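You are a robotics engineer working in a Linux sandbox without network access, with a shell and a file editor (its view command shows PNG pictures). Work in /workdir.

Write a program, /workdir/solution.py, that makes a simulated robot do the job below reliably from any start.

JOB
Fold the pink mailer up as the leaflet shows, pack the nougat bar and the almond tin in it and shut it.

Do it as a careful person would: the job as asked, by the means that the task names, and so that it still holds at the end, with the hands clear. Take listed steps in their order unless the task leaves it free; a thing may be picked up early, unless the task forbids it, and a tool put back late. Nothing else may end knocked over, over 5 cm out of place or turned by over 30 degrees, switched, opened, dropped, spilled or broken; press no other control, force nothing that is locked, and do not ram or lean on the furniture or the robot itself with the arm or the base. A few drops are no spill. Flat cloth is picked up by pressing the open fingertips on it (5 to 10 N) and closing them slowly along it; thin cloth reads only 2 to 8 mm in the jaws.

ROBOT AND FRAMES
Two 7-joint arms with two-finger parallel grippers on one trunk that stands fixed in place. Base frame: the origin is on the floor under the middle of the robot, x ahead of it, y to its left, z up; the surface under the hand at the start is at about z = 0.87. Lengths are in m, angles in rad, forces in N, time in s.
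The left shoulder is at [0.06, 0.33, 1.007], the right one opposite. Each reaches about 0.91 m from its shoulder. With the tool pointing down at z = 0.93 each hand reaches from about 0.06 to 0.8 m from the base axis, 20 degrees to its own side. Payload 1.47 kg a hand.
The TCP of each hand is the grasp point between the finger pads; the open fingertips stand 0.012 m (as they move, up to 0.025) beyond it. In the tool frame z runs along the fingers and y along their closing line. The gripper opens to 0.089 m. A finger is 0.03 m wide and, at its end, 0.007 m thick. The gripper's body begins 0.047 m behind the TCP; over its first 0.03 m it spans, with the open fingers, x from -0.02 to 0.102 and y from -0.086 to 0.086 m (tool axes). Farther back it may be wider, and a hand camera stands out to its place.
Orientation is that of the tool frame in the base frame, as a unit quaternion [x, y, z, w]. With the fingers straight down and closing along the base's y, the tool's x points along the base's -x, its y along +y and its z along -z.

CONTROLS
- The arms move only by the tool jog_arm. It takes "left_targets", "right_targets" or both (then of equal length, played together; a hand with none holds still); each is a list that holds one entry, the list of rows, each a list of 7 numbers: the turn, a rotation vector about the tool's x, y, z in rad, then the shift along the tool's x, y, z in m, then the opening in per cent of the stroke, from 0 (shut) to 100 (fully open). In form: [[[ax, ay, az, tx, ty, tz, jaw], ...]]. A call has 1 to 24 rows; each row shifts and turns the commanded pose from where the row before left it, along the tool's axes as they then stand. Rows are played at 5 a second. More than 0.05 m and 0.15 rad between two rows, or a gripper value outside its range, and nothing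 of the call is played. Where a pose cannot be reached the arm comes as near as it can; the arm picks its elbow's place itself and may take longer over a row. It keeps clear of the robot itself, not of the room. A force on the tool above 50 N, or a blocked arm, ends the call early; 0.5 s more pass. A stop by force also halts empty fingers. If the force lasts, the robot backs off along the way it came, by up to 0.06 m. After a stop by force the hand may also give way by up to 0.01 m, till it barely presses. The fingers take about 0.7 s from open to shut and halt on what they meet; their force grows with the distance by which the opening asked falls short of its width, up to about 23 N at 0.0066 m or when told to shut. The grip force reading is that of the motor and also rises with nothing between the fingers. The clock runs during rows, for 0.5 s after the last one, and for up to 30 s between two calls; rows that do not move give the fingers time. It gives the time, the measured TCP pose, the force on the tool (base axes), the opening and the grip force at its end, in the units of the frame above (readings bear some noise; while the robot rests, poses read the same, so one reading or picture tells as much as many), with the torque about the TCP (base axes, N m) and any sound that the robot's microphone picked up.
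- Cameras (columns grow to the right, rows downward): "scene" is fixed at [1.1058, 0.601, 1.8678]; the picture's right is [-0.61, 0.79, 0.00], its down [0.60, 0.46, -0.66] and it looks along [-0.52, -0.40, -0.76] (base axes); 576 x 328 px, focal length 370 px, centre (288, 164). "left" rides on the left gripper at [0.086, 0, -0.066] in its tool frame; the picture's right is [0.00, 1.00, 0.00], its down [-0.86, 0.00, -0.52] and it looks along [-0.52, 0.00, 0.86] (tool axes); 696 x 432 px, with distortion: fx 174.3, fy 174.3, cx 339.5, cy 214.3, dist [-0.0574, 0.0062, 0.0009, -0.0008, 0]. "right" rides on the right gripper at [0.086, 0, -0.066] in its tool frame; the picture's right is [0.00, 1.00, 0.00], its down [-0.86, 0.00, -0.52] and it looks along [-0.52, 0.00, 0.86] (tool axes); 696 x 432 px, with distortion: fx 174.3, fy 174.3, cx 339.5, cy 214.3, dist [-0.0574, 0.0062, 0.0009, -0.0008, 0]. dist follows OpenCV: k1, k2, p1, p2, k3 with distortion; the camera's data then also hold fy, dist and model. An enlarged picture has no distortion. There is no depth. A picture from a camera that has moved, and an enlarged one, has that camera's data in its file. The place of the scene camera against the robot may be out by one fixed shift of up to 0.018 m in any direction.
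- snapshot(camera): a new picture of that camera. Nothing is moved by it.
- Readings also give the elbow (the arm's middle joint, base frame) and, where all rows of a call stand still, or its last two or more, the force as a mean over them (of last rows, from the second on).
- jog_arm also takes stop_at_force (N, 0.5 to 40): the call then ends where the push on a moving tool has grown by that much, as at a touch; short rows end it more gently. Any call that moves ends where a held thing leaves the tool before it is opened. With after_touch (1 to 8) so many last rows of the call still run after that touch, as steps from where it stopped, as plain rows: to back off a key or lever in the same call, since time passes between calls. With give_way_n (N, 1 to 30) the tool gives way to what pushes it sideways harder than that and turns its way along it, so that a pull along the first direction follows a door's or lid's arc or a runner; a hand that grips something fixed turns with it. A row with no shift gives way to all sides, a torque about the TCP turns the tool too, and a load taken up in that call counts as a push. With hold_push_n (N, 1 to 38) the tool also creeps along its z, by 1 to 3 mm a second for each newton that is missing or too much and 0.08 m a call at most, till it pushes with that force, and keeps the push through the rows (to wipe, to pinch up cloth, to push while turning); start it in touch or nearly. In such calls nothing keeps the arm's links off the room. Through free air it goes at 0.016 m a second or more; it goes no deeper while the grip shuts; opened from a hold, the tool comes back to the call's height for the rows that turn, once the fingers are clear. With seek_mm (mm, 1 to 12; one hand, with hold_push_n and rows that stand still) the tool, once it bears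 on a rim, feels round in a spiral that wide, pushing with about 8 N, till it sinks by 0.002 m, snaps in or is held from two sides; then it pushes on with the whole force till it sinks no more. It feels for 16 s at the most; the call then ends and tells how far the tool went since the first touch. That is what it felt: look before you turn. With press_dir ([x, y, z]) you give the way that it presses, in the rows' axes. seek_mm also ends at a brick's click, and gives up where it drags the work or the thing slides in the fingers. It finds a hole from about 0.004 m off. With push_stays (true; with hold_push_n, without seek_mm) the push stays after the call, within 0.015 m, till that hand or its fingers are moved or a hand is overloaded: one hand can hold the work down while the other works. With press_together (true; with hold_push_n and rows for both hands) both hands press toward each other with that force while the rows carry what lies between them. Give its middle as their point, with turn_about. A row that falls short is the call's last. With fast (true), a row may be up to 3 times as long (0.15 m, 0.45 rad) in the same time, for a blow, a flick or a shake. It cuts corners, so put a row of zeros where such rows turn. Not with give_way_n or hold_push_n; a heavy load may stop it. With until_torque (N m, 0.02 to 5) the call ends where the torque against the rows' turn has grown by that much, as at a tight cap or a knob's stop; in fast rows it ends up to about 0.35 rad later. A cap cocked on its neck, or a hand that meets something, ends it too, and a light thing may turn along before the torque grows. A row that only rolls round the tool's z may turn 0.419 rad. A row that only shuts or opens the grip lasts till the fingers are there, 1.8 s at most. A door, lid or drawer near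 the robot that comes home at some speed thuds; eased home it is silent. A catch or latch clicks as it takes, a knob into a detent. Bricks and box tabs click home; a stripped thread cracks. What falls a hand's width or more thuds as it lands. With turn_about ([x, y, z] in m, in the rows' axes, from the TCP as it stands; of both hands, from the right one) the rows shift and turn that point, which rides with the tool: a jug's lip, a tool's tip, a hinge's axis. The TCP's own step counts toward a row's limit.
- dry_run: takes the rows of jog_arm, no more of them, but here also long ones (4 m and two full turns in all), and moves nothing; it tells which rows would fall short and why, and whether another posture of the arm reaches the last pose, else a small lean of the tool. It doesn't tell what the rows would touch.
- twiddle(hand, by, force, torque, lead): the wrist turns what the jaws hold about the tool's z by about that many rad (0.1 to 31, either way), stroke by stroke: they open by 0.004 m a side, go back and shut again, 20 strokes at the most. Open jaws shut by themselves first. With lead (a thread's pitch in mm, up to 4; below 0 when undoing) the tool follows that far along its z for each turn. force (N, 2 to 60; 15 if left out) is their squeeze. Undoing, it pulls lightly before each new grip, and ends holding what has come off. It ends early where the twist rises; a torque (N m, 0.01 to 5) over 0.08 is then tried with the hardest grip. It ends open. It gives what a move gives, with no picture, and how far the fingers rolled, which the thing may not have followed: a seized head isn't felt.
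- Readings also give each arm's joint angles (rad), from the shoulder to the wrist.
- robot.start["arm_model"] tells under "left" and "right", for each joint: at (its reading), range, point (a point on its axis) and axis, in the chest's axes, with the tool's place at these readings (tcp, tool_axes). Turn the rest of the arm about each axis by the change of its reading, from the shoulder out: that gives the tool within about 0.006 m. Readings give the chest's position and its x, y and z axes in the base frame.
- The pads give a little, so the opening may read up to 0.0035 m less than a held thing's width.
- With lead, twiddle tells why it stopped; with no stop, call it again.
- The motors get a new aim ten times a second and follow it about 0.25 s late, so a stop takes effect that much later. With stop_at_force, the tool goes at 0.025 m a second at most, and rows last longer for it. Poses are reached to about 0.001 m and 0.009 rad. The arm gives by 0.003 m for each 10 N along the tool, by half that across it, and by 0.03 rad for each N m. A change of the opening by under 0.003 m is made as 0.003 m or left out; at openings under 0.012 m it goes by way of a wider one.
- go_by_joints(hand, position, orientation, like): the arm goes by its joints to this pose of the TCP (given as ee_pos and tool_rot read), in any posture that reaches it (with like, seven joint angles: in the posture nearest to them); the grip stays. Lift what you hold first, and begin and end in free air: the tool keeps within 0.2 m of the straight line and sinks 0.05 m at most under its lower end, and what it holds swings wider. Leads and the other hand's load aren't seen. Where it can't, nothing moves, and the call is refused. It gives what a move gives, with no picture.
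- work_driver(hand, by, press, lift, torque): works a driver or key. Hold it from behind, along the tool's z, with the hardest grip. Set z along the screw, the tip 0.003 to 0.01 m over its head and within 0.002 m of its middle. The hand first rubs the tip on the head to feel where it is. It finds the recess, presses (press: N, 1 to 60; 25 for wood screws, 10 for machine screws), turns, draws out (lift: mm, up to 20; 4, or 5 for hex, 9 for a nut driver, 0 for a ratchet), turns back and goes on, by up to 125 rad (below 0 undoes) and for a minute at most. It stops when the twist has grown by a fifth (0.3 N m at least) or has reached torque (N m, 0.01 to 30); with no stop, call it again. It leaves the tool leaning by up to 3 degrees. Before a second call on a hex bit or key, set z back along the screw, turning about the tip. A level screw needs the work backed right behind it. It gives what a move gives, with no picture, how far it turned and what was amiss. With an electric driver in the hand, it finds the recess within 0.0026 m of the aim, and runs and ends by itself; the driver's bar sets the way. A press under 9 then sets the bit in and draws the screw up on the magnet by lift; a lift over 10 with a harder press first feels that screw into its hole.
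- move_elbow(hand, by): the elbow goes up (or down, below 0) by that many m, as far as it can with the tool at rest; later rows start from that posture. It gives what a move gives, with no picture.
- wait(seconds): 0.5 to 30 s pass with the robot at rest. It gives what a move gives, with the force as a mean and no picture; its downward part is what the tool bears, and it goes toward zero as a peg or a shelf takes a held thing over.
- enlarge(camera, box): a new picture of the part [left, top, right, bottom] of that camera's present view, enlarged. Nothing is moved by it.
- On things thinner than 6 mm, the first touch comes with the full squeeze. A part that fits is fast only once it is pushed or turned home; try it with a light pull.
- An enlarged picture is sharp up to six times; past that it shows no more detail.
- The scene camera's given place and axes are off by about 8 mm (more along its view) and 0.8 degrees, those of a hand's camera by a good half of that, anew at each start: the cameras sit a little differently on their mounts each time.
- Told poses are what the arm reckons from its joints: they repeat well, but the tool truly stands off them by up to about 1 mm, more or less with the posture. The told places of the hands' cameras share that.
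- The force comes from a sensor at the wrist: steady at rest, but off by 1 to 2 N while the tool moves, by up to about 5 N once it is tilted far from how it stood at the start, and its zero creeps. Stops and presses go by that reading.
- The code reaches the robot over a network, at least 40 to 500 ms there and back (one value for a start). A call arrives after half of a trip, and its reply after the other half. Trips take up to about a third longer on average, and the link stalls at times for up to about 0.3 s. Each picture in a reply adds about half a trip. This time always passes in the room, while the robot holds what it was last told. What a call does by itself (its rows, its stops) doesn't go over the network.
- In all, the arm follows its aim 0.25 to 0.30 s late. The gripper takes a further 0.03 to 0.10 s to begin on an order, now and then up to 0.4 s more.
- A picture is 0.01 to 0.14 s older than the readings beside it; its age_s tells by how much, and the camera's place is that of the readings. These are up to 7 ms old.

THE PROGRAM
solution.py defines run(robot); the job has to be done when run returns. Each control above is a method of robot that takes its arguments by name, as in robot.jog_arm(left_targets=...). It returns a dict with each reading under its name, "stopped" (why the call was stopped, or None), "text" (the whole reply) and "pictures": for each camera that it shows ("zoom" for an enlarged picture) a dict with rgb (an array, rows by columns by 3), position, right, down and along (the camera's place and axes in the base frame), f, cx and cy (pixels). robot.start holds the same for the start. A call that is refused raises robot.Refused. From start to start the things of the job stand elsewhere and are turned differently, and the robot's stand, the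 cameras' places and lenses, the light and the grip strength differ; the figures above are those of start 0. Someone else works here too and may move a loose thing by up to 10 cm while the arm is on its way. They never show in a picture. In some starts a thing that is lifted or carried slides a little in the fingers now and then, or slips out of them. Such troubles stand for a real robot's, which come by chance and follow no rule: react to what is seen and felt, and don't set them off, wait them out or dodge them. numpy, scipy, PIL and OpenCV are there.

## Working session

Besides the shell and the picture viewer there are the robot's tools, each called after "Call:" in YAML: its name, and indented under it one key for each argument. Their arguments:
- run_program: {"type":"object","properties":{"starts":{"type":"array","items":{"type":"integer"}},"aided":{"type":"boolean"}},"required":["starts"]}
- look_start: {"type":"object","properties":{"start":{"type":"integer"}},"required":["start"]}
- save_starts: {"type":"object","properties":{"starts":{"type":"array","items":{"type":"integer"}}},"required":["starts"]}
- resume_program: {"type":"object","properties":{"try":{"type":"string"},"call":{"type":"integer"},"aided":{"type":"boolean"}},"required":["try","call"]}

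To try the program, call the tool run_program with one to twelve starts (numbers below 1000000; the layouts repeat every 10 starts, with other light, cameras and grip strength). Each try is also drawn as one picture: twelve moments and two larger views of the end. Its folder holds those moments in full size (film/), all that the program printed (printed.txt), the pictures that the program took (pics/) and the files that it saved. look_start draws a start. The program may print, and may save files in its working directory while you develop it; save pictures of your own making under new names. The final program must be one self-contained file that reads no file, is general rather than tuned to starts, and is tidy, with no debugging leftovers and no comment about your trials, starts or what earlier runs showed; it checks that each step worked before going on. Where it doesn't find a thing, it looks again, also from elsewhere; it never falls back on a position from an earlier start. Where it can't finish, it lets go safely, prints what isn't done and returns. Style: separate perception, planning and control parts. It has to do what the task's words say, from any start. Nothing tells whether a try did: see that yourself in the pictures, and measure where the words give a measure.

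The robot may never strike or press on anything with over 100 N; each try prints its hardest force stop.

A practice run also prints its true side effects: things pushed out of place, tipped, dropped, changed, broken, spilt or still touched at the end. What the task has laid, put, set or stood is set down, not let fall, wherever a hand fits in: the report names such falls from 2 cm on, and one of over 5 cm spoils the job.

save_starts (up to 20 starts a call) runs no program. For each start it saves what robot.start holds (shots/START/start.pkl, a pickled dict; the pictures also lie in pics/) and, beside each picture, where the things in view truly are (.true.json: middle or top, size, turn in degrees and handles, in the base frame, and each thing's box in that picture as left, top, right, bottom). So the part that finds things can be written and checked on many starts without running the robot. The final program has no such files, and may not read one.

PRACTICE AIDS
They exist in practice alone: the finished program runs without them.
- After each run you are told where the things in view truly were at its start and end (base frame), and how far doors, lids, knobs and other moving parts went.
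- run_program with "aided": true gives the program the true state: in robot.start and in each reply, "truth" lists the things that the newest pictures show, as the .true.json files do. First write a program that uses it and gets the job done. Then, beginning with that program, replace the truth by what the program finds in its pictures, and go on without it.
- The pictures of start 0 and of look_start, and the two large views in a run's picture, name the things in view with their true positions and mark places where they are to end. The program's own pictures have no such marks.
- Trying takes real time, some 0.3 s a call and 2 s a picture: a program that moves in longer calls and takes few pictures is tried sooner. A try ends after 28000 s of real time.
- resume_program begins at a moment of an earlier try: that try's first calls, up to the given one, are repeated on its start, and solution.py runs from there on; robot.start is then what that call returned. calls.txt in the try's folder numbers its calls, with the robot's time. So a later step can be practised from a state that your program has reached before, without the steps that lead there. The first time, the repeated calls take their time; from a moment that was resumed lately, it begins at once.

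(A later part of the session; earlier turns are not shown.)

```bash
cd /workdir; cat dev/job.py
```

```text
# ----------------------------------------------------------------------------------------
# The job
# ----------------------------------------------------------------------------------------

TABLE_Z = 0.87
WALL_STATION = Pose(0.50, -0.14, TABLE_Z, np.radians(-172.0))
SIDE_STATION = {'right': Pose(0.53, -0.05, TABLE_Z, np.radians(-115.0)),
                'left': Pose(0.48, -0.07, TABLE_Z, np.radians(100.0))}
READY = {'left': (np.array([0.33, 0.10, 1.19]), tool_attitude(0)), 'right': (np.array([0.40, -0.45, 1.15]), tool_attitude(0))}
OTHER = {'left': 'right', 'right': 'left'}
WALL_HAND = {'front': 'left', 'back': 'right'}


class Job:
    def __init__(self, robot):
        self.robot = robot
        self.hands = Hands(robot)
        self.box = None
        self.handle = None

    def placed(self, path, box=None):
        box = box or self.box
        return [(box.point(tcp), box.axes @ attitude, opening) for tcp, attitude, opening in path]

    def move(self, hand, path, **options):
        return self.hands.move(hand, self.placed(path), **options)

    def withdraw(self, hand, opening=None):
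        position, _ = self.hands.aim[hand]
        goal, attitude = READY[hand]
        ceiling = np.interp(np.linalg.norm((position - SHOULDER[hand])[:2]), (0.55, 0.70), (1.15, 1.02))
        above = np.array([*position[:2], max(position[2], min(ceiling, position[2] + 0.12))])
        self.hands.move(hand, [(above, None, None), (goal, attitude, opening)]); self.arm(hand)
        self.hands.untwist(hand); self.arm(hand)

    def slide_blank(self, goal):
        for _ in range(6):
            self.locate()
            if np.linalg.norm(self.box.origin - goal.origin) < 0.02 and abs(wrap(self.box.yaw - goal.yaw)) < 0.15:
                return
            poses, spots, attitudes = plan_stroke(self.box, goal)

            def both(*stages):
                return {hand: [drag_stance(pose, spots[hand], attitudes[hand], height) for pose, height in stages]
                        for hand in HANDS}

            self.hands.move_together(both((poses[0], 100.0), (poses[0], 8.0)))
            self.hands.move_together(both((poses[0], -3.5)), speed=0.03, dwell=1); self.note('left', 'on'); self.note('right', 'on')
            self.hands.move_together(both(*[(pose, -3.5) for pose in poses[1:]]), speed=0.15, dwell=1); self.note('left', 'slid'); self.note('right', 'slid')
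            self.hands.move_together(both((poses[-1], 100.0)))
            self.box = poses[-1]; self.say('thought', self.box.origin * 1000, np.degrees(self.box.yaw))

    def hold_down(self, hand, contact):
        self.move(hand, [moved(contact, 90.0 * UP), moved(contact, 8.0 * UP)])
        self.move(hand, [moved(contact, -5.0 * UP)], stop_at_force=5)
        self.hands.push(hand, [(None, None, None)], -UP, 32.0, dwell=6, push_stays=True); self.note(hand, 'press')

    def pry(self, wall):
        hand, start, side = WALL_HAND[wall], pry_stance(wall, 0.0, 8.0), WALLS[wall] * LIDWARD
        self.move(hand, [moved(start, 80.0 * UP), moved(start, 8.0 * UP)])
        self.move(hand, [moved(start, -6.0 * UP)], stop_at_force=4)
        inward = self.box.axes @ -side
        self.hands.push(hand, [self.hands.shifted(hand, -0.5 * UP)], inward, 14.0, dwell=11); self.note(hand, 'edge', side)
        slip = self.hands.aim[hand][0] - self.box.point(pry_stance(wall, 0.0)[0])
        arc = self.placed([pry_stance(wall, angle) for angle in steps(0.0, 38.0, 2.0)])
        self.hands.push(hand, [moved(waypoint, slip) for waypoint in arc], inward, 14.0, dwell=4); self.note(hand, 'lifted', side)
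        self.hands.ease_off(hand, -25.0 * inward); self.note(hand, 'let', side)

    def local_pose(self, hand):
        position, attitude = self.hands.pose(hand)
        return self.box.local(position), self.box.axes.T @ attitude

    def overfold_wall(self, wall, begin, end):
        hand, aim = WALL_HAND[wall], end
        self.move(hand, [wall_stance(wall, angle, 46.0) for angle in steps(begin, end, 6.0)], speed=0.06, dwell=4); self.note(hand, 'over')
        for _ in range(3):
            missing = end - pushed_to(wall, {}, *self.local_pose(hand)); self.say('   missing', missing)
            if missing < 1.0:
                break
            aim = min(aim + 1.3 * missing, end + 22.0)
            self.move(hand, [wall_stance(wall, aim, 46.0)], speed=0.02, dwell=4); self.note(hand, 'more')
        self.hands.rest(6.0); self.note(hand, 'held'); self.note(OTHER[hand], 'holder'); self.pic()
        self.move(hand, [wall_stance(wall, angle, 46.0) for angle in steps(aim, 66.0, 8.0)], speed=0.08); self.note(hand, 'back')
        self.hands.move(hand, [self.hands.shifted(hand, self.box.axes @ (40.0 * WALLS[wall] * LIDWARD) + 40.0 * UP)])
        self.hands.ease_off(OTHER[hand], 90.0 * UP); self.note(hand, 'free')

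    def raise_front_wall(self):
        side = -LIDWARD
        self.hold_down('right', floor_stance('front'))
        self.pry('front')
        self.locate()
        outside = scoop_stance('front', 0.0, -12.0)
        self.move('left', [moved(outside, 35.0 * UP), outside], speed=0.1)
        path = [scoop_stance('front', 0.0, 3.0)] + [scoop_stance('front', angle, 20.0) for angle in steps(10.0, 70.0, 15.0)]
        self.move('left', path, speed=0.05, dwell=14); self.note('left', 'scooped', side)
        self.hands.move('left', [self.hands.shifted('left', self.box.axes @ (35.0 * side) + 25.0 * UP)], speed=0.08); self.note('left', 'out', side)
        under = wall_stance('front', 28.0, 50.0)
        self.move('left', [moved(under, 35.0 * side + 30.0 * UP), moved(under, 35.0 * side)], speed=0.08, dwell=1)
        self.move('left', [under], speed=0.06); self.note('left', 'under')
        self.overfold_wall('front', 28.0, 147.0)

    def raise_back_wall(self):
        side = LIDWARD
        self.hold_down('left', lid_stance())
        self.pry('back')
        self.hands.ease_off('left', 90.0 * UP)
        self.hold_down('left', floor_stance('back'))
        self.locate()
        outside = scoop_stance('back', 0.0, -12.0)
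        self.move('right', [moved(outside, 35.0 * UP), outside], speed=0.1)
        path = [scoop_stance('back', 0.0, 3.0)] + [scoop_stance('back', angle, 22.0) for angle in steps(0.0, 55.0, 5.0)]
        self.move('right', path, speed=0.08, dwell=8); self.note('right', 'scooped', side); self.pic(0.3, (0, 100, 80))
        self.hands.move('right', [self.hands.shifted('right', self.box.axes @ (110.0 * side) + 10.0 * UP)], speed=0.08); self.note('right', 'out', side)
        under = wall_stance('back', 14.0, 200.0)
        self.move('right', [moved(under, 60.0 * side + 60.0 * UP), moved(under, 60.0 * side)], speed=0.12, dwell=1)
        self.move('right', [under], speed=0.08); self.note('right', 'under')
        self.move('right', [wall_stance('back', angle, 200.0) for angle in steps(14.0, 90.0, 6.0)], speed=0.1); self.note('right', 'arc')
        self.move('right', [wall_stance('back', 92.0, 46.0)], speed=0.1, dwell=1); self.note('right', 'low')
        self.overfold_wall('back', 92.0, 152.0)

    def take_handle(self, side):
        astride = handle_stance(side, 30.0)
        self.move('left', [moved(astride, 90.0 * UP)])
        self.move('left', [astride], speed=0.08)
        self.move('left', [handle_stance(side, opening) for opening in (22.0, 14.0, 8.0, 0.0)], dwell=2); self.note('left', 'handle')
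        self.handle = side

    def drop_handle(self):
        astride = handle_stance(self.handle, 24.0)
        self.move('left', [astride], dwell=2)
        self.move('left', [moved(astride, 100.0 * UP)], speed=0.12); self.note('left', 'left it')
        self.handle = None

    def carry(self, goal):
        held = handle_stance(self.handle, 0.0)
        bearing = np.arctan2(*(goal.origin - SHOULDER['left'])[1::-1])
        camera = twist_of(self.box.axes @ held[1])
        turn_by = wrap(camera + goal.yaw - self.box.yaw - bearing) - wrap(camera - bearing)
        path = [self.placed([moved(held, 3.0 * UP)], between(self.box, goal, turn_by, part))[0] for part in np.linspace(0.0, 1.0, 13)]
        self.box = goal
        self.hands.move('left', path + self.placed([held]), speed=0.12, spin=0.7, dwell=1); self.note('left', 'carried')

    def present(self, side):
        """Brings this side of the box round to the right hand, and holds the box by its other end."""
        if self.handle is None:
            self.take_handle(OTHER[side] if abs(wrap(self.box.yaw - SIDE_STATION[side].yaw)) > 2.0 else side)
        self.carry(SIDE_STATION[side])
        if self.handle != side:
            self.drop_handle()
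            self.move('left', [moved(handle_stance(side, 30.0), 100.0 * UP)])
            self.locate()
            self.take_handle(side)

    def fold_ears(self, side):
        walls = {'front': 90.0, 'back': 84.0}
        for wall in ('back', 'front'):
            start = ear_stance(side, wall, walls, 0.0, 48.0 if wall == 'back' else 28.0)
            outside = moved(start, 40.0 * SIDES[side] * ALONG)
            self.move('right', [moved(outside, 70.0 * UP), outside, start], speed=0.15)
            self.move('right', [ear_stance(side, wall, walls, angle) for angle in steps(-10.0, 162.0, 10.0)], speed=0.06, dwell=2); self.note('right', 'ear')
            self.hands.rest(6.0)
            self.move('right', [ear_stance(side, wall, walls, angle) for angle in steps(162.0, 75.0, 10.0)], speed=0.08); self.note('right', 'off')
            self.hands.move('right', [self.hands.shifted('right', self.box.axes @ [60.0 * SIDES[side], 0.0, 60.0])])

    def right_back_wall(self, side):
        start = nudge_stance(side, 75.0)
        outside = moved(start, 60.0 * SIDES[side] * ALONG)
        self.move('right', [moved(outside, -90.0 * LIDWARD + 20.0 * UP), outside, start], speed=0.12)
        self.move('right', [nudge_stance(side, lean) for lean in steps(75.0, 14.0, 10.0)], speed=0.08, dwell=6); self.note('right', 'nudged')
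        self.move('right', [nudge_stance(side, lean) for lean in steps(14.0, 50.0, 10.0)], speed=0.06)
        self.hands.move('right', [self.hands.shifted('right', self.box.axes @ [70.0 * SIDES[side], 0.0, 0.0])]); self.note('right', 'off')

    def roll_side(self, side):
        held = handle_stance(side, 0.0)
        self.move('left', [tilted(held, side, 7.5)], speed=0.06)
        under = chain_stance(side, 16.0)
        outside = moved(under, 45.0 * SIDES[side] * ALONG)
        self.move('right', [moved(outside, 90.0 * UP), outside], dwell=1)
        self.move('right', [under], speed=0.06); self.note('right', 'under'); self.pic(0.25)
        self.move('left', [moved(held, -3.0 * UP)], speed=0.05, dwell=2); self.note('left', 'down')
        self.move('right', [chain_stance(side, angle) for angle in steps(16.0, 90.0, 8.0)], speed=0.08); self.note('right', 'raised')
        self.move('right', [roll_stance(side, *entry) for entry in ROLL_OVER], speed=0.04, dwell=4); self.note('right', 'over')
        for entry in ROLL_IN:
            self.hands.brush('right', self.placed([roll_stance(side, *entry)]), speed=0.03, dwell=1); self.note('right', 'in')
        self.move('right', [astride_roll(side, 36.0, 0.0)], speed=0.01, dwell=4); self.note('right', 'squeeze')
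        self.hands.push('right', [(None, None, None)], -UP, 30.0, dwell=8); self.note('right', 'dragged')
        self.hands.move('right', [(None, None, 30.0)], dwell=4); self.note('right', 'opened')
        self.hands.ease_off('right', 20.0 * UP)
        top = roll_top_stance(side)
        self.move('right', [astride_roll(side, 85.0, 30.0), moved(top, 20.0 * UP)], speed=0.1, dwell=3)
        self.move('right', [moved(top, 4.0 * UP)], speed=0.05); self.note('right', 'above')
        self.hands.push('right', [(None, None, None)], -UP, 28.0, dwell=14); self.note('right', 'pressed')
        self.hands.ease_off('right', 40.0 * UP)
        self.move('left', [held], dwell=1); self.note('right', 'locked')

    def fold_wing(self, side):
        lid = self.lid_angle()
        start = wing_stance(side, lid, 0.0, 15.0)
        outside = moved(start, 50.0 * SIDES[side] * ALONG)
        self.move('right', [moved(outside, 40.0 * SIDES[side] * ALONG - 50.0 * LIDWARD + 50.0 * UP), outside], dwell=1)
        self.hands.take_bearings('right')
        self.move('right', [start], speed=0.1)
        for a, b in ((-10, 20), (20, 45), (45, 70), (70, 100), (100, 130), (130, 156)):
            self.move('right', [wing_stance(side, lid, angle) for angle in steps(a, b, 10.0)], speed=0.06, dwell=1); self.note('right', f'w{b}')
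        self.hands.rest(6.0); self.note('right', 'held'); self.pic(0.14, (0, 90, 140))
        self.move('right', [wing_stance(side, lid, angle) for angle in steps(156.0, 70.0, 10.0)], speed=0.08); self.note('right', 'off')
        self.hands.move('right', [self.hands.shifted('right', self.box.axes @ [60.0 * SIDES[side], -20.0, 20.0])])

    def hover(self, hand, path):
        """Comes to rest in free air, and takes bearings there."""
        self.move(hand, path, dwell=1)
        self.hands.take_bearings(hand)

    def pick(self, hand, place, camera, width):
        spot = Pose(*place[:2], TABLE_Z, 0.0)

        def at(height, opening):
            return self.placed([stance([0.0, 0.0, GRIP_HEIGHT + height], tool_attitude(camera), opening)], spot)

        self.hands.move(hand, at(100.0, width + 26.0), dwell=1)
        self.hands.take_bearings(hand)
        self.hands.move(hand, at(0.0, width + 26.0), speed=0.1)
        self.hands.move(hand, at(0.0, width + 8.0) + at(0.0, width - 4.0), dwell=3); self.note(hand, 'grip')
        self.hands.move(hand, at(100.0, width - 4.0), speed=0.15)

    def set_down(self, hand, y, camera, width):
        held = setting_stance(y, camera, width)[:2] + (None,)
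        self.hover(hand, [moved(held, 100.0 * UP - 70.0 * LIDWARD), moved(held, 85.0 * UP)])
        self.move(hand, [moved(held, 8.0 * UP)], speed=0.08)
        self.move(hand, [moved(held, 0.5 * UP)], speed=0.02, dwell=1); self.note(hand, 'set')
        self.move(hand, [setting_stance(y, camera, width + 8.0, 0.5)], dwell=3); self.note(hand, 'open')
        self.move(hand, [setting_stance(y, camera, width + 8.0, 75.0)], speed=0.08)

    def pack_bar(self):
        place, yaw = self.find('nougat bar')
        self.pick('right', place, yaw, BAR_WIDTH)
        self.set_down('right', BAR_SET_Y, 180.0, BAR_WIDTH)
        wide = BAR_SET_Y + BAR_WIDTH / 2.0 + 8.0
        self.move('right', [drawing_stance(wide, 70.0)], dwell=2)
        self.move('right', [drawing_stance(wide)], speed=0.06); self.note('right', 'astride')
        self.move('right', [drawing_stance(y) for y in steps(wide, BAR_Y + BAR_WIDTH / 2.0, 4.0)], dwell=2); self.note('right', 'drawn')
        self.move('right', [drawing_stance(BAR_Y + BAR_WIDTH / 2.0 + 6.0)], dwell=1)
        self.move('right', [drawing_stance(BAR_Y + BAR_WIDTH / 2.0 + 6.0, 90.0)], speed=0.08)

    def pack_tin(self):
        place, _ = self.find('almond tin')
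        self.pick('left', place, 0.0, TIN_WIDTH)
        self.set_down('left', TIN_Y, -90.0, TIN_WIDTH)

    def pin(self):
        contact = pin_stance()
        inward = -np.cos(np.radians(11.0)) * UP - np.sin(np.radians(11.0)) * ALONG
        self.hover('left', [moved(contact, -70.0 * inward - 40.0 * LIDWARD), moved(contact, -25.0 * inward)])
        self.move('left', [moved(contact, -3.0 * inward)], speed=0.05)
        self.hands.push('left', [(None, None, None)], self.box.axes @ inward, 22.0, dwell=10, push_stays=True); self.note('left', 'pinned')

    def crease_tuck(self):
        lid, tuck = self.lid_angle(), 17.0
        self.hover('right', [moved(tuck_stance(lid, tuck, 60.0, -30.0), -100.0 * ALONG), tuck_stance(lid, tuck, 60.0, -30.0)])
        self.move('right', [tuck_stance(lid, tuck, 60.0)], speed=0.08)
        self.move('right', [tuck_stance(lid, tuck, opening) for opening in (45.0, 30.0, 16.0, 0.0)], dwell=3); self.note('right', 'pinch')
        for a, b in ((17, 50), (50, 85), (85, 116)):
            self.move('right', [tuck_stance(np.interp(angle, (tuck, 116.0), (lid, -62.0)), angle, 0.0) for angle in steps(a, b, 8.0)], speed=0.06, dwell=1); self.note('right', f't{b}')
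        self.hands.rest(6.0); self.note('left', 'pin'); self.pic(0.2, (0, 70, 100))
        self.move('right', [tuck_stance(np.interp(angle, (68.0, 116.0), (-40.0, -62.0)), angle, 0.0) for angle in steps(116.0, 68.0, 8.0)], speed=0.06); self.note('right', 'back')
        self.move('right', [tuck_stance(-40.0, 68.0, 50.0)], dwell=3)
        self.move('right', [tuck_stance(-40.0, 68.0, 50.0, -25.0)], speed=0.08); self.note('right', 'free')

    def shut_lid(self):
        lid = self.lid_angle()
        path = closing_path(lid)
        above = moved(path[0], -90.0 * path[0][1][:, 2])
        self.hover('right', [closing_stance(-40.0, -75.0, 0.0, 76.0), above])
        self.move('right', path[:1], speed=0.08); self.note('right', 'behind')
        self.move('right', path[1:-4], speed=0.08, dwell=1); self.note('right', 'swung')
        for waypoint in path[-4:] + [tucking_stance(*angles) for angles in ENTERING]:
            self.hands.brush('right', self.placed([waypoint]), speed=0.03, dwell=1); self.note('right', 'v')
        self.pic(0.13, (0, -30, 60))
        self.hands.brush('right', self.placed([closing_stance(66.0, 36.0, 15.0, 52.0), closing_stance(66.0, 36.0, 0.0, 64.0)]), speed=0.03, dwell=1); self.note('right', 'let')
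        for angle in (74.0, 82.0, 90.0, 94.0):
            self.move('right', [closing_stance(angle, 36.0, 0.0, 64.0)], speed=0.03, dwell=1); self.note('right', f'l{angle}')
        self.hands.rest(3.0)
        self.move('right', [moved(closing_stance(90.0, 36.0, 0.0, 64.0), 60.0 * UP)], speed=0.03); self.note('right', 'up')
```

```bash
cd /workdir; cat dev/dbg.py dev/x2.py dev/r1.py
```

```text
import pickle, os
np.set_printoptions(precision=1, suppress=True, linewidth=160)
SHORT = {'front wall': 'front', 'back wall': 'back', 'lid': 'lid', 'tuck flap': 'tuck'}
for _s in SIDES:
    SHORT.update({f'{_s} front ear': f'{_s} front ear', f'{_s} back ear': f'{_s} back ear', f'{_s} outer wall': f'{_s} outer', f'{_s} wall top': f'{_s} top', f'{_s} inner wall': f'{_s} inner', f'{_s} lid wing': f'{_s} wing'})
def abbr(n): return n if ' ' not in n else ''.join(w[0] for w in n.split()).upper()
def true_angles(r):
    return {SHORT[t['name'][12:]]: t['now'] for t in r.get('truth', []) if t['name'][12:] in SHORT}
def true_thing(r, name):
    return next((t for t in r.get('truth', []) if t['name'] == name), None)
def true_box(r):
    m = true_thing(r, 'pink mailer')
    a = np.radians(m['yaw']); c = np.array(m['centre'][:2])
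    ang = true_angles(r); F = fold(ang); A = [np.zeros(2)]; B = [c]
    for t in r['truth']:
        n = SHORT.get(t['name'][12:])
        if n and PANELS[n].parent == 'floor':
            A.append(PANELS[n].pivot[:2] * MM); B.append(np.array(t['pivot'][:2]))
    A = np.array(A); B = np.array(B); ac = A - A.mean(0); bc = B - B.mean(0)
    w = 0.003
    a = np.arctan2((ac[:, 0] * bc[:, 1] - ac[:, 1] * bc[:, 0]).sum() + w * np.sin(a), (ac * bc).sum() + w * np.cos(a))
    o = B.mean(0) - turn(UP, a)[:2, :2] @ A.mean(0)
    return Pose(o[0], o[1], 0.87, a)
def angs(r):
    m = true_thing(r, 'pink mailer')
    return ' '.join(f'{abbr(k)}={v:.0f}' for k, v in sorted(true_angles(r).items()) if abs(v) > 0.7) + (f" box={m['centre']},{m['yaw']:.0f},{m.get('tilt')}" if m else '')
def zoom_at(robot, c, P, half):
    d = np.array(P) - c['position']; z = d @ c['along']
    u = c['f'] * (d @ c['right']) / z + c['cx']; v = c['f'] * (d @ c['down']) / z + c['cy']
    w = c['f'] * half / z; hh = w * 328 / 576
    return robot.enlarge(camera='scene', box=[int(max(0, u - w)), int(max(0, v - hh)), int(min(576, u + w)), int(min(328, v + hh))])
class Spy:
    """wraps the robot: logs odd replies, counts calls"""
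    def __init__(s, robot):
        s._r = robot; s.start = dict(robot.start); s.start.setdefault('arm_model', pickle.load(open('/workdir/shots/%d/start.pkl' % (START_NO % 20), 'rb'))['arm_model']); s.Refused = robot.Refused; s.n = 0
        s.log = open('log.txt', 'w')
    def __getattr__(s, name):
        def call(**kw):
            r = getattr(s._r, name)(**kw); s.n += 1
            known = ('time_s', 'left_', 'right_', 'chest', 'right joints', 'left joints')
            odd = [l for l in r['text'].split('\n') if not l.startswith(known) and 'changed by as much' not in l and 'times; it' not in l and l != 'taken' and not l.startswith('stops so far') and 'left the tool' not in l]
            if odd: s.say(f'  !! #{s.n} {name}', ' | '.join(odd)[:330])
            return r
        return call
    def say(s, *a):
        print(*a, file=s.log, flush=True)

class Dev(Job):
    def __init__(s, robot):
        super().__init__(Spy(robot)); s.say = s.robot.say
        st = pickle.load(open('/workdir/shots/%d/start.pkl' % START_NO, 'rb')); s.sc = st['pictures']['scene']
        s.box = true_box(robot.start)
    def locate(s, half=0.26):
        r = zoom_at(s.robot, s.sc, s.box.point([0, 0, 50]), half); s.box = true_box(r); s.say(f'#{s.robot.n} look', angs(r), f'{np.degrees(s.box.yaw):.1f}'); return r
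    def pic(s, half=0.2, at=(0, 0, 50)):
        r = zoom_at(s.robot, s.sc, s.box.point(at), half); s.say(f'#{s.robot.n} pic', s.changes(r))
    def note(s, hand, tag, finger=None):
        h = s.hands; p, R = h.pose(hand); o = h.opening(hand); off = np.array([0, 0, tip_length(o)])
        if finger is not None: off[1] = np.sign(R[:, 1] @ s.box.axes @ finger) * o / 2
        lag = (p - h.aim[hand][0]) @ s.box.axes / MM
        s.say(f"#{s.robot.n} {tag:7s} {hand[0]} p={s.box.local(p + R @ off * MM)} d={lag} F={h.force(hand) @ s.box.axes} op={o:.1f} {s.changes(h.reading)}")
    def lid_angle(s):
        r = zoom_at(s.robot, s.sc, s.box.point([0, 80, 130]), 0.25); s.say('lid', s.changes(r), s.seen.get('lid'), s.seen.get('tuck')); return float(s.seen.get('lid', -35))
    def find(s, name):
        r = s.robot.snapshot(camera='scene'); t = true_thing(r, name); return np.array(t['centre']), t['yaw']
    def items(s):
        r = s.robot.snapshot(camera='scene')
        for n in ('nougat bar', 'almond tin'):
            t = true_thing(r, n); s.say(n, t and (s.box.local(t['centre']), t['yaw'] - np.degrees(s.box.yaw)))
    def arm(s, hand):
        s.say('   arm', hand, s.hands.joints(hand), np.array(s.hands.reading[hand + '_elbow']) * 100)
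    def changes(s, r):
        now = dict(x.split('=') for x in angs(r).replace(', ', ',').split()); old = s.__dict__.setdefault('seen', {})
        for k in true_angles(r): now.setdefault(abbr(k), '0')
        out = ' '.join(f'{k}={v}' for k, v in now.items() if old.get(k, '0') != v); old.update(now); return out
    def park_bar(s):
        t = true_thing(s.robot.start, 'nougat bar'); p = np.array(t['centre']); p[2] = 0.87 + 0.004 + tip_length(36) * MM
        o = p - SHOULDER['right']; b = np.arctan2(o[1], o[0]); R = tool_attitude(np.degrees(b + wrap(2 * (np.radians(t['yaw']) - b)) / 2))
        h = s.hands
        h.move('right', [(p + 0.1 * UP, R, 60), (p, R, 60)], dwell=1)
        h.move('right', [(None, None, 32)], dwell=3); s.note('right', 'bar')
        q = np.array([0.64, -0.54, p[2] + 0.001]); Q = tool_attitude(-20)
        h.move('right', [(p + 0.05 * UP, None, None), (q + 0.05 * UP, Q, None), (q + 0.01 * UP, Q, None)])
        h.move('right', [(q, Q, None)], speed=0.03, dwell=1); h.move('right', [(None, None, 55)], dwell=2)
        h.move('right', [h.shifted('right', [0, 0, 120])]); s.note('right', 'up')
START_NO = 5
def run(robot):
    e = Dev(robot); h = e.hands; h.jaw.update(left=0, right=0); e.box = SIDE_STATION['left']; e.handle = 'left'
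    try:
        e.locate(); e.fold_wing('left'); e.withdraw('right'); e.drop_handle(); e.withdraw('left'); e.locate()
        e.pack_bar(); e.withdraw('right'); e.locate(); e.items(); e.pack_tin(); e.withdraw('left'); e.locate(); e.items()
        e.pin(); e.crease_tuck(); e.shut_lid(); e.withdraw('right'); h.ease_off('left', 60 * UP); e.withdraw('left'); h.rest(10); e.locate(0.15)
    except Trouble as t: e.say('TROUBLE', t); e.arm('left'); e.arm('right'); e.pic(0.4)
```

```bash
cd /workdir; d=runs/034*; ls -d runs/* | tail -5; cat $d/log.txt | cut -c1-220 | sed 's/box=.*//' | grep -v '   arm' | tail -48; ls $d/pics | tail -20; cat dev/chk.py dev/chk2.py dev/kk.py dev/t2.py dev/rect.py
```

```text
runs/030_start5
runs/031_start5
runs/032_start5
runs/033_start5
runs/034_start5
#11 held    r p=[-52.4  46.9  89.6] d=[-0.5 -0.8  0.6] F=[-1.4 -0.7  2. ] op=0.0 LW=156
#12 pic 
#13 off     r p=[-97.3  46.8  81.4] d=[ 0.1 -0.7 -0.9] F=[-0.1  0.1  0.5] op=0.0 LW=92 lid=-26 
#17 left it l p=[ 51.9 -56.6 130.8] d=[-0.1 -0.  -1.2] F=[ 0.8 -0.  -0.6] op=24.0 tuck=17 
#19 look back=89 front=90 LT=93 LW=92 lid=-26 RBE=90 RFE=90 RI=86 RO=90 RT=93 RW=87 tuck=17 
#23 grip    r p=[-490.3  -83.     4.4] d=[0.  0.2 0.2] F=[-0.3  0.3 -0.3] op=34.4 
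#27 set     r p=[ 0.1 -3.2  7.5] d=[-0.  -0.2  0.4] F=[-0.2  0.1 -0.1] op=34.4 
#28 open    r p=[ 0.2 -3.2  8. ] d=[ 0.  -0.4  0.8] F=[ 0.1 -0.5  2. ] op=44.0 
#31 astride r p=[ -0.5 -19.1  10.9] d=[-0.6 -0.4  0.3] F=[-0.3  0.1  0.5] op=83.2 
#32 drawn   r p=[ -0.1 -36.4  10.7] d=[-0.1 -0.7  0. ] F=[-0.2  0.4  0.5] op=49.6 
#37 look back=89 front=90 LT=93 LW=92 lid=-26 RBE=90 RFE=90 RI=86 RO=90 RT=93 RW=87 tuck=17 
nougat bar (array([ -1.1, -28.8,  12. ]), np.float64(-179.75473418105258))
almond tin (array([ 397.3, -214.6,   10. ]), np.float64(-8.754734181052598))
#42 grip    l p=[ 397.  -215.2    4.5] d=[-0.4 -0.5 -0.1] F=[ 0.4  0.3 -1.1] op=54.4 
#46 set     l p=[-0.4 21.3  6.7] d=[-0.4 -0.6 -0.4] F=[ 0.5  0.4 -1.1] op=54.4 
#47 open    l p=[-0.5 21.6  6.7] d=[-0.5 -0.5 -0.6] F=[ 0.6  0.1 -0.5] op=63.2 
#50 look back=89 front=90 LT=93 LW=92 lid=-26 RBE=90 RFE=90 RI=86 RO=90 RT=93 RW=87 tuck=17 
nougat bar (array([ -1.1, -28.8,  12. ]), np.float64(-179.75473418105258))
almond tin (array([-0.4, 21.7, 13. ]), np.float64(0.24526581894740218))
#54 pinned  l p=[98.1 -1.4 61.9] d=[0. 0. 0.] F=[ 6.4  3.9 16.9] op=62.4 RFE=91 
lid  -26 17
#58 pinch   r p=[-27.6 112.3 192.2] d=[ 0.3 -0.2  1. ] F=[0.1 0.6 2.1] op=2.8 lid=-27 RBE=91 
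#59 t50     r p=[-27.8 120.4 180. ] d=[ 0.2 -0.3  1.5] F=[-0.  -0.2  3.6] op=2.8 lid=-38 tuck=49
#60 t85     r p=[-28.2 127.  157. ] d=[-0.  -0.2  0.1] F=[-0.4  0.7  3.6] op=3.2 lid=-52 tuck=86
#61 t116    r p=[-28.3 130.9 131.6] d=[-0.2 -0.5 -0.1] F=[-0.8  0.2  3.6] op=3.2 back=88 lid=-62 tuck=116
#62 pin     l p=[97.2 -1.4 61.8] d=[-0.9  0.  -0.1] F=[ 7.2  4.1 20.7] op=62.4 
#63 pic 
#64 back    r p=[-28.  116.1 173.3] d=[-0.   0.2 -0.1] F=[-1.9  1.1  2.1] op=3.2 back=89 lid=-41 tuck=69
#66 free    r p=[-27.9  92.  220.4] d=[ 0.   0.2 -0.5] F=[-0.1  0.   0.4] op=50.0 lid=-33 tuck=67
lid  -33 67
#69 behind  r p=[-27.7  81.3 151.5] d=[ 0.3  0.3 -0.5] F=[-0.3  0.1  0.6] op=76.0 lid=-34 tuck=56
#70 swung   r p=[-27.7 -10.4 144.8] d=[0.3 0.4 2.5] F=[-0.2  1.2  6.1] op=78.4 back=91 lid=21 tuck=51 
#71 v       r p=[-27.7  -8.2 146.5] d=[0.3 0.9 6.8] F=[-0.2  4.6 14.7] op=78.4 lid=19
#72 v       r p=[-28.1 -13.9 134.9] d=[-0.1  1.1  7. ] F=[-0.1  3.7 15.1] op=74.0 lid=24 tuck=63
#73 v       r p=[-28.1 -15.5 125.3] d=[-0.1  1.9  7.1] F=[-0.2  4.  13.6] op=69.6 lid=28 tuck=74
#74 v       r p=[-28.1 -16.9 116.4] d=[-0.2  1.7  6.7] F=[ 0.5  2.5 12.8] op=66.0 lid=32 RW=88 tuck=82
#75 v       r p=[-28.4 -19.8 111.3] d=[-0.4  1.5  7.1] F=[ 1.2  2.  15. ] op=65.2 lid=36 tuck=83
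#76 v       r p=[-28.2 -22.3 106.7] d=[-0.2  1.7  8.1] F=[ 0.2  0.2 16.1] op=65.2 lid=40 RW=89
#77 v       r p=[-28.3 -24.4 103. ] d=[-0.3  1.6  8.7] F=[ 1.1 -0.3 16.6] op=65.6 lid=42
#78 v       r p=[-28.4 -26.7  99.7] d=[-0.4  1.7  9.7] F=[ 2.5 -3.6 19.2] op=66.0 lid=45 tuck=81
#79 pic 
#81 let     r p=[-28.5 -42.3 112.4] d=[-0.6 -2.1 10.4] F=[ 0.5 -4.7 18.1] op=82.8 lid=49 tuck=37
#82 l74.0   r p=[-28.4 -47.7 103.5] d=[-0.5 -3.4 10.1] F=[-0.3 -6.7 15.2] op=85.6 lid=61 tuck=22
#83 l82.0   r p=[-29.1 -48.8  79.4] d=[-1.1 -1.8  2.5] F=[-1.3 -3.4  2.9] op=64.0 LW=91 lid=84 RBE=90 RI=87 tuck=-34 
#84 l90.0   r p=[-29.2 -49.   69.9] d=[-1.2 -0.9  3.3] F=[-1.6 -3.   3.3] op=64.0 lid=89 RI=86 tuck=-42
#85 l94.0   r p=[-29.2 -49.4  65.2] d=[-1.2 -1.3  3.6] F=[-1.6 -3.   4.1] op=64.4 lid=92 tuck=-46
TROUBLE stopped in row 3 (right hand): the held thing left the tool; the commanded pose is now the measured one
#88 pic lid=83 tuck=-36
294_zoom.json
294_zoom.png
295_scene.json
295_scene.png
296_scene.json
296_scene.png
307_zoom.json
307_zoom.png
308_scene.json
308_scene.png
312_zoom.json
312_zoom.png
320_zoom.json
320_zoom.png
325_zoom.json
325_zoom.png
337_zoom.json
337_zoom.png
347_zoom.json
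347_zoom.png
"""offline clearance checks"""
import pickle, sys
exec(open('/workdir/dev/geom.py').read())
np.set_printoptions(precision=2, suppress=True, linewidth=170)
def panel_points(name, step=3.0):
    o = PANELS[name].outline; pts = []
    for a, b in zip(o, np.roll(o, -1, 0)):
        n = max(1, int(np.linalg.norm(b - a) / 1.5)); pts += [a + (b - a) * t / n for t in range(n)]
    X, Y = np.meshgrid(np.arange(o[:, 0].min(), o[:, 0].max(), step), np.arange(o[:, 1].min(), o[:, 1].max(), step))
    c = o.astype(np.float32)
    pts += [p for p in np.c_[X.ravel(), Y.ravel()] if cv2.pointPolygonTest(c, (float(p[0]), float(p[1])), False) > 0]
    return np.c_[np.array(pts), np.full(len(pts), CARD / 2)]
PP = {n: panel_points(n) for n in PANELS}
def sd_box(P, lo, hi):
    lo = np.array(lo, float); hi = np.array(hi, float)
    q = np.abs(P - (lo + hi) / 2) - (hi - lo) / 2
def sd_seg(P, a, b, r):
    a = np.array(a, float); d = np.array(b, float) - a
    t = np.clip((P - a) @ d / (d @ d), 0, 1)
    return np.linalg.norm(P - a - t[:, None] * d, axis=1) - r
def sd_link(P, a, b, r, w):
    d2 = sd_seg(P[:, 1:], a, b, r); dx = np.abs(P[:, 0]) - w
    return np.hypot(np.maximum(d2, 0), np.maximum(dx, 0)) + np.minimum(np.maximum(d2, dx), 0)
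def grip_sd(P, o):
    """P in tool frame mm (TCP origin); dict part -> distances"""
    P = P.copy(); P[:, 1] = np.abs(P[:, 1]); e = tip_length(o); h = o / 2
    ph = np.arcsin((h - 9) / 55) + np.radians(9.4 + 17.7)
    I = (h + 11, e - 46); O = (h + 26, e - 61); C = (35 + 52 * np.sin(ph), -91 + 52 * np.cos(ph))
    return {'pad': sd_box(P, [-16, h, e - 40], [16, h + 6.5, e]), 'fing': sd_box(P, [-8, h + 6, e - 44], [8, h + 13.5, e - 8]),
            'link': np.min([sd_link(P, I, O, 6, 8), sd_link(P, I, (20, -76), 6, 14), sd_link(P, O, C, 5, 6), sd_link(P, C, (35, -91), 5, 6)], 0),
            'body': np.min([sd_box(P, [-25, -52, -100], [25, 52, -47.5]), sd_box(P, [-34, -50, -150], [34, 50, -100]), sd_box(P, [-45, -15, -115], [-25, 15, -80]),
                            sd_seg(P, [0, 0, -150], [0, 0, -260], 41)], 0),
            'cam': np.minimum(sd_box(P, [68, -14, -98], [102, 14, -58]), sd_seg(P, [85, 0, -90], [38, 0, -145], 6))}
TX, TY = np.meshgrid(np.arange(-450, 450, 6.), np.arange(-450, 450, 6.)); TABLE = np.c_[TX.ravel(), TY.ravel(), np.full(TX.size, -CARD / 2)]
def clearance(tcp, R, o, angles, skip=(), limit=15):
    """tcp mm and R in the box frame -> list of (distance, part, panel)"""
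    F = fold(angles); out = []
    for n in list(PANELS) + ['table']:
        P = TABLE if n == 'table' else PP[n] @ F[n][0].T + F[n][1]
        L = (P - tcp) @ R
        L = L[(np.abs(L[:, 0] - 25) < 110) & (np.abs(L[:, 1]) < 120) & (L[:, 2] < 60)]
        if not len(L): continue
        for part, d in grip_sd(L, o).items():
            m = d.min() - CARD / 2
            if m < limit and (part, n) not in skip: out.append((round(float(m), 1), part, n))
    return sorted(out)
START = pickle.load(open('/workdir/shots/0/start.pkl', 'rb'))
ARMS = {h: ArmModel(START, h) for h in ('left', 'right')}
if __name__ == '__main__':
    for h, p in (('left', [0.48, -0.16, 0.9]), ('right', [0.48, -0.16, 0.9])):
        for cam in range(0, 360, 45):
            print(h, cam, ARMS[h].posture(np.array(p), tool_attitude(cam)))
exec(open('/workdir/dev/chk.py').read().split("if __name__")[0]); exec(open('/workdir/dev/plan.py').read())
G = np.array(np.meshgrid(np.arange(-48, 106, 4.), np.arange(-92, 93, 4.), np.arange(-262, 28, 4.))).reshape(3, -1).T
def shell(o):
    d = np.min(list(grip_sd(G, o).values()), 0); return G[(d < 0) & (d > -4)]
def hand_gap(a, b):
    P = (shell(a[2]) @ a[1].T + a[0] - b[0]) @ b[1]
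    return round(float(np.min(list(grip_sd(P, b[2]).values()))), 1)
def show(tag, w, angles, other=None, skip=(), limit=12):
    c = clearance(w[0], w[1], w[2], angles, skip, limit)
    print(tag, w[0].round(0), ' '.join(f"{d}:{p}/{''.join(x[0] for x in n.split()) if ' ' in n else n}" for d, p, n in c[:6]), '' if other is None else f'hands {hand_gap(w, other)}')
exec(open('/workdir/dev/chk2.py').read())
def plain(hand, p, R, seed=None):
    A = ARMS[hand]; lim = A.limits.copy(); A.limits = lim.copy(); A.limits[6] = [-9, 9]
    w = p - 0.2 * R[:, 2] - A.points[0]; b = np.arctan2(w[1], w[0])
    q = seed if seed is not None else np.array([b, 0.2, 0, 1.5, 0, 1.4, wrap(b - twist_of(R))])
    A.limits[2] = [-0.0501, 0.0501]
    q = A.inverse(p, R, q); 
    if q is None:
        q = np.array([b, 0.2, 0, 1.5, 0, 1.4, wrap(b - twist_of(R))])
        for _ in range(4):
            r = A.inverse(p, R, q + np.random.randn(7) * 0.2)
            if r is not None: q = r; break
        else: q = None
    A.limits = lim
    if q is None: return None, None
    pts = A.forward(q)[2]
    return q, np.linalg.norm(pts[5] - SHOULDER[hand])
def report(hand, box, named):
    q = None; out = []
    for tag, w in named:
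        q, d = plain(hand, box.point(w[0]), box.axes @ w[1], q)
        out.append(f'{tag}:X' if q is None else f'{tag}:{np.degrees(q[6]):.0f}/{d*100:.0f}')
    print(f'{box.origin[:2]} {np.degrees(box.yaw):.0f}', ' '.join(out))
exec(open('/workdir/dev/kk.py').read())
A={**TRAY,'lid':-35,'tuck':17,'right wing':88,'left wing':88}
box=Pose(.48,-.07,.87,np.radians(100))
for tag,w in (('bar',setting_stance(BAR_SET_Y,180,36)),('rel',setting_stance(BAR_SET_Y,180,44)),('up',setting_stance(BAR_SET_Y,180,44,70)),('draw0',drawing_stance(24,65)),('draw',drawing_stance(24,30)),('draw',drawing_stance(24)),('draw2',drawing_stance(-11)),('tin',setting_stance(TIN_Y,-90,55)),('tin',setting_stance(TIN_Y,-90,66)),('tin',setting_stance(TIN_Y,-90,66,60))): show(tag,w,A)
P=pin_stance(); show('pin',P,A); report('left',box,[('pin',P),('hi',moved(P,80*UP)),('tin',setting_stance(TIN_Y,-90,66,100))])
L=[]
for lid,t in ((-35,17),(-50,60),(-62,112),(-45,67)):
    w=tuck_stance(lid,t,2.7); show(f'tuck{t}',w,{**A,'lid':lid,'tuck':t},P); L.append((f't{t}',w))
L.append(('th',tuck_stance(-35,17,60,-25)))
path=closing_path(-37); n=len(path)
ang=[(a,67) for a in steps(-49,28,8)]+[(36,72),(42,88),(47,103),(52,116)]+list(ENTERING)
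path+= [tucking_stance(*a) for a in ENTERING]
path+=[closing_stance(66,36,15,52),closing_stance(66,36,0,64),closing_stance(80,36,0,64),closing_stance(90,36,0,64)]; ang+=[(66,100),(66,100),(80,92),(90,90)]
for w,(lid,t) in zip(path,ang):
    AA={**A,'lid':max(lid,-37),'tuck':t}; show(f'c{lid:.0f},{t} o={w[2]:.0f} lean={np.degrees(np.arcsin(w[1][1,2])):.0f}',w,AA,P,limit=9); L.append((f'c{lid:.0f}',w))
    c=clearance(*P,AA,limit=6); c=[x for x in c if x[2] in ('lid','tuck','right wing')]
    if c: print('     pin:',c[:2])
report('right',box,L)
import json, numpy as np, cv2
from PIL import Image
def load(f):
    c=json.load(open(f+'.json')); c['rgb']=np.array(Image.open(f+'.png').convert('RGB')); return c
def proj(c,P):
    d=np.asarray(P,float)-np.array(c['position'])
    x=d@np.array(c['right']); y=d@np.array(c['down']); z=d@np.array(c['along'])
    x=x/z;y=y/z
    if 'dist' in c:
        k1,k2,p1,p2,k3=c['dist']; r2=x*x+y*y; f=1+k1*r2+k2*r2*r2
        x,y=x*f+2*p1*x*y+p2*(r2+2*x*x), y*f+p1*(r2+2*y*y)+2*p2*x*y
    return np.stack([c['f']*x+c['cx'],c['f']*y+c['cy']],-1)
def rect(c,o,a,xr,yr,z,res):
    X,Y=np.meshgrid(np.arange(xr[0],xr[1],res),np.arange(yr[1],yr[0],-res))
    P=np.stack([o[0]+X*np.cos(a)-Y*np.sin(a),o[1]+X*np.sin(a)+Y*np.cos(a),X*0+z],-1)
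    uv=(proj(c,P)-0.5).astype(np.float32)
    return cv2.remap(c['rgb'],uv[...,0],uv[...,1],cv2.INTER_CUBIC)
```

View /workdir/start0/pics/000_scene.png

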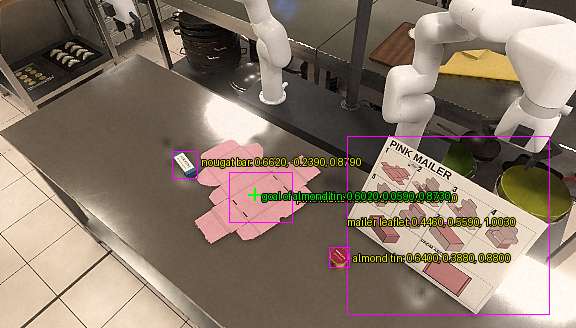

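```bash
cd /workdir; python3 -c "
from PIL import Image
ims=[Image.open('runs/034_start5/pics/%s_zoom.png'%n).convert('RGB') for n in (320,325,337,347)]
print([i.size for i in ims])
w,h=ims[0].size
o=Image.new('RGB',(2*w,2*h))
for k,i in enumerate(ims): o.paste(i.resize((w,h)),((k%2)*w,(k//2)*h))
o=o.resize((1400,int(1400*h/w))); o.save('/tmp/v.png')"
```

```text
[(576, 328), (576, 328), (576, 328), (576, 328)]
```

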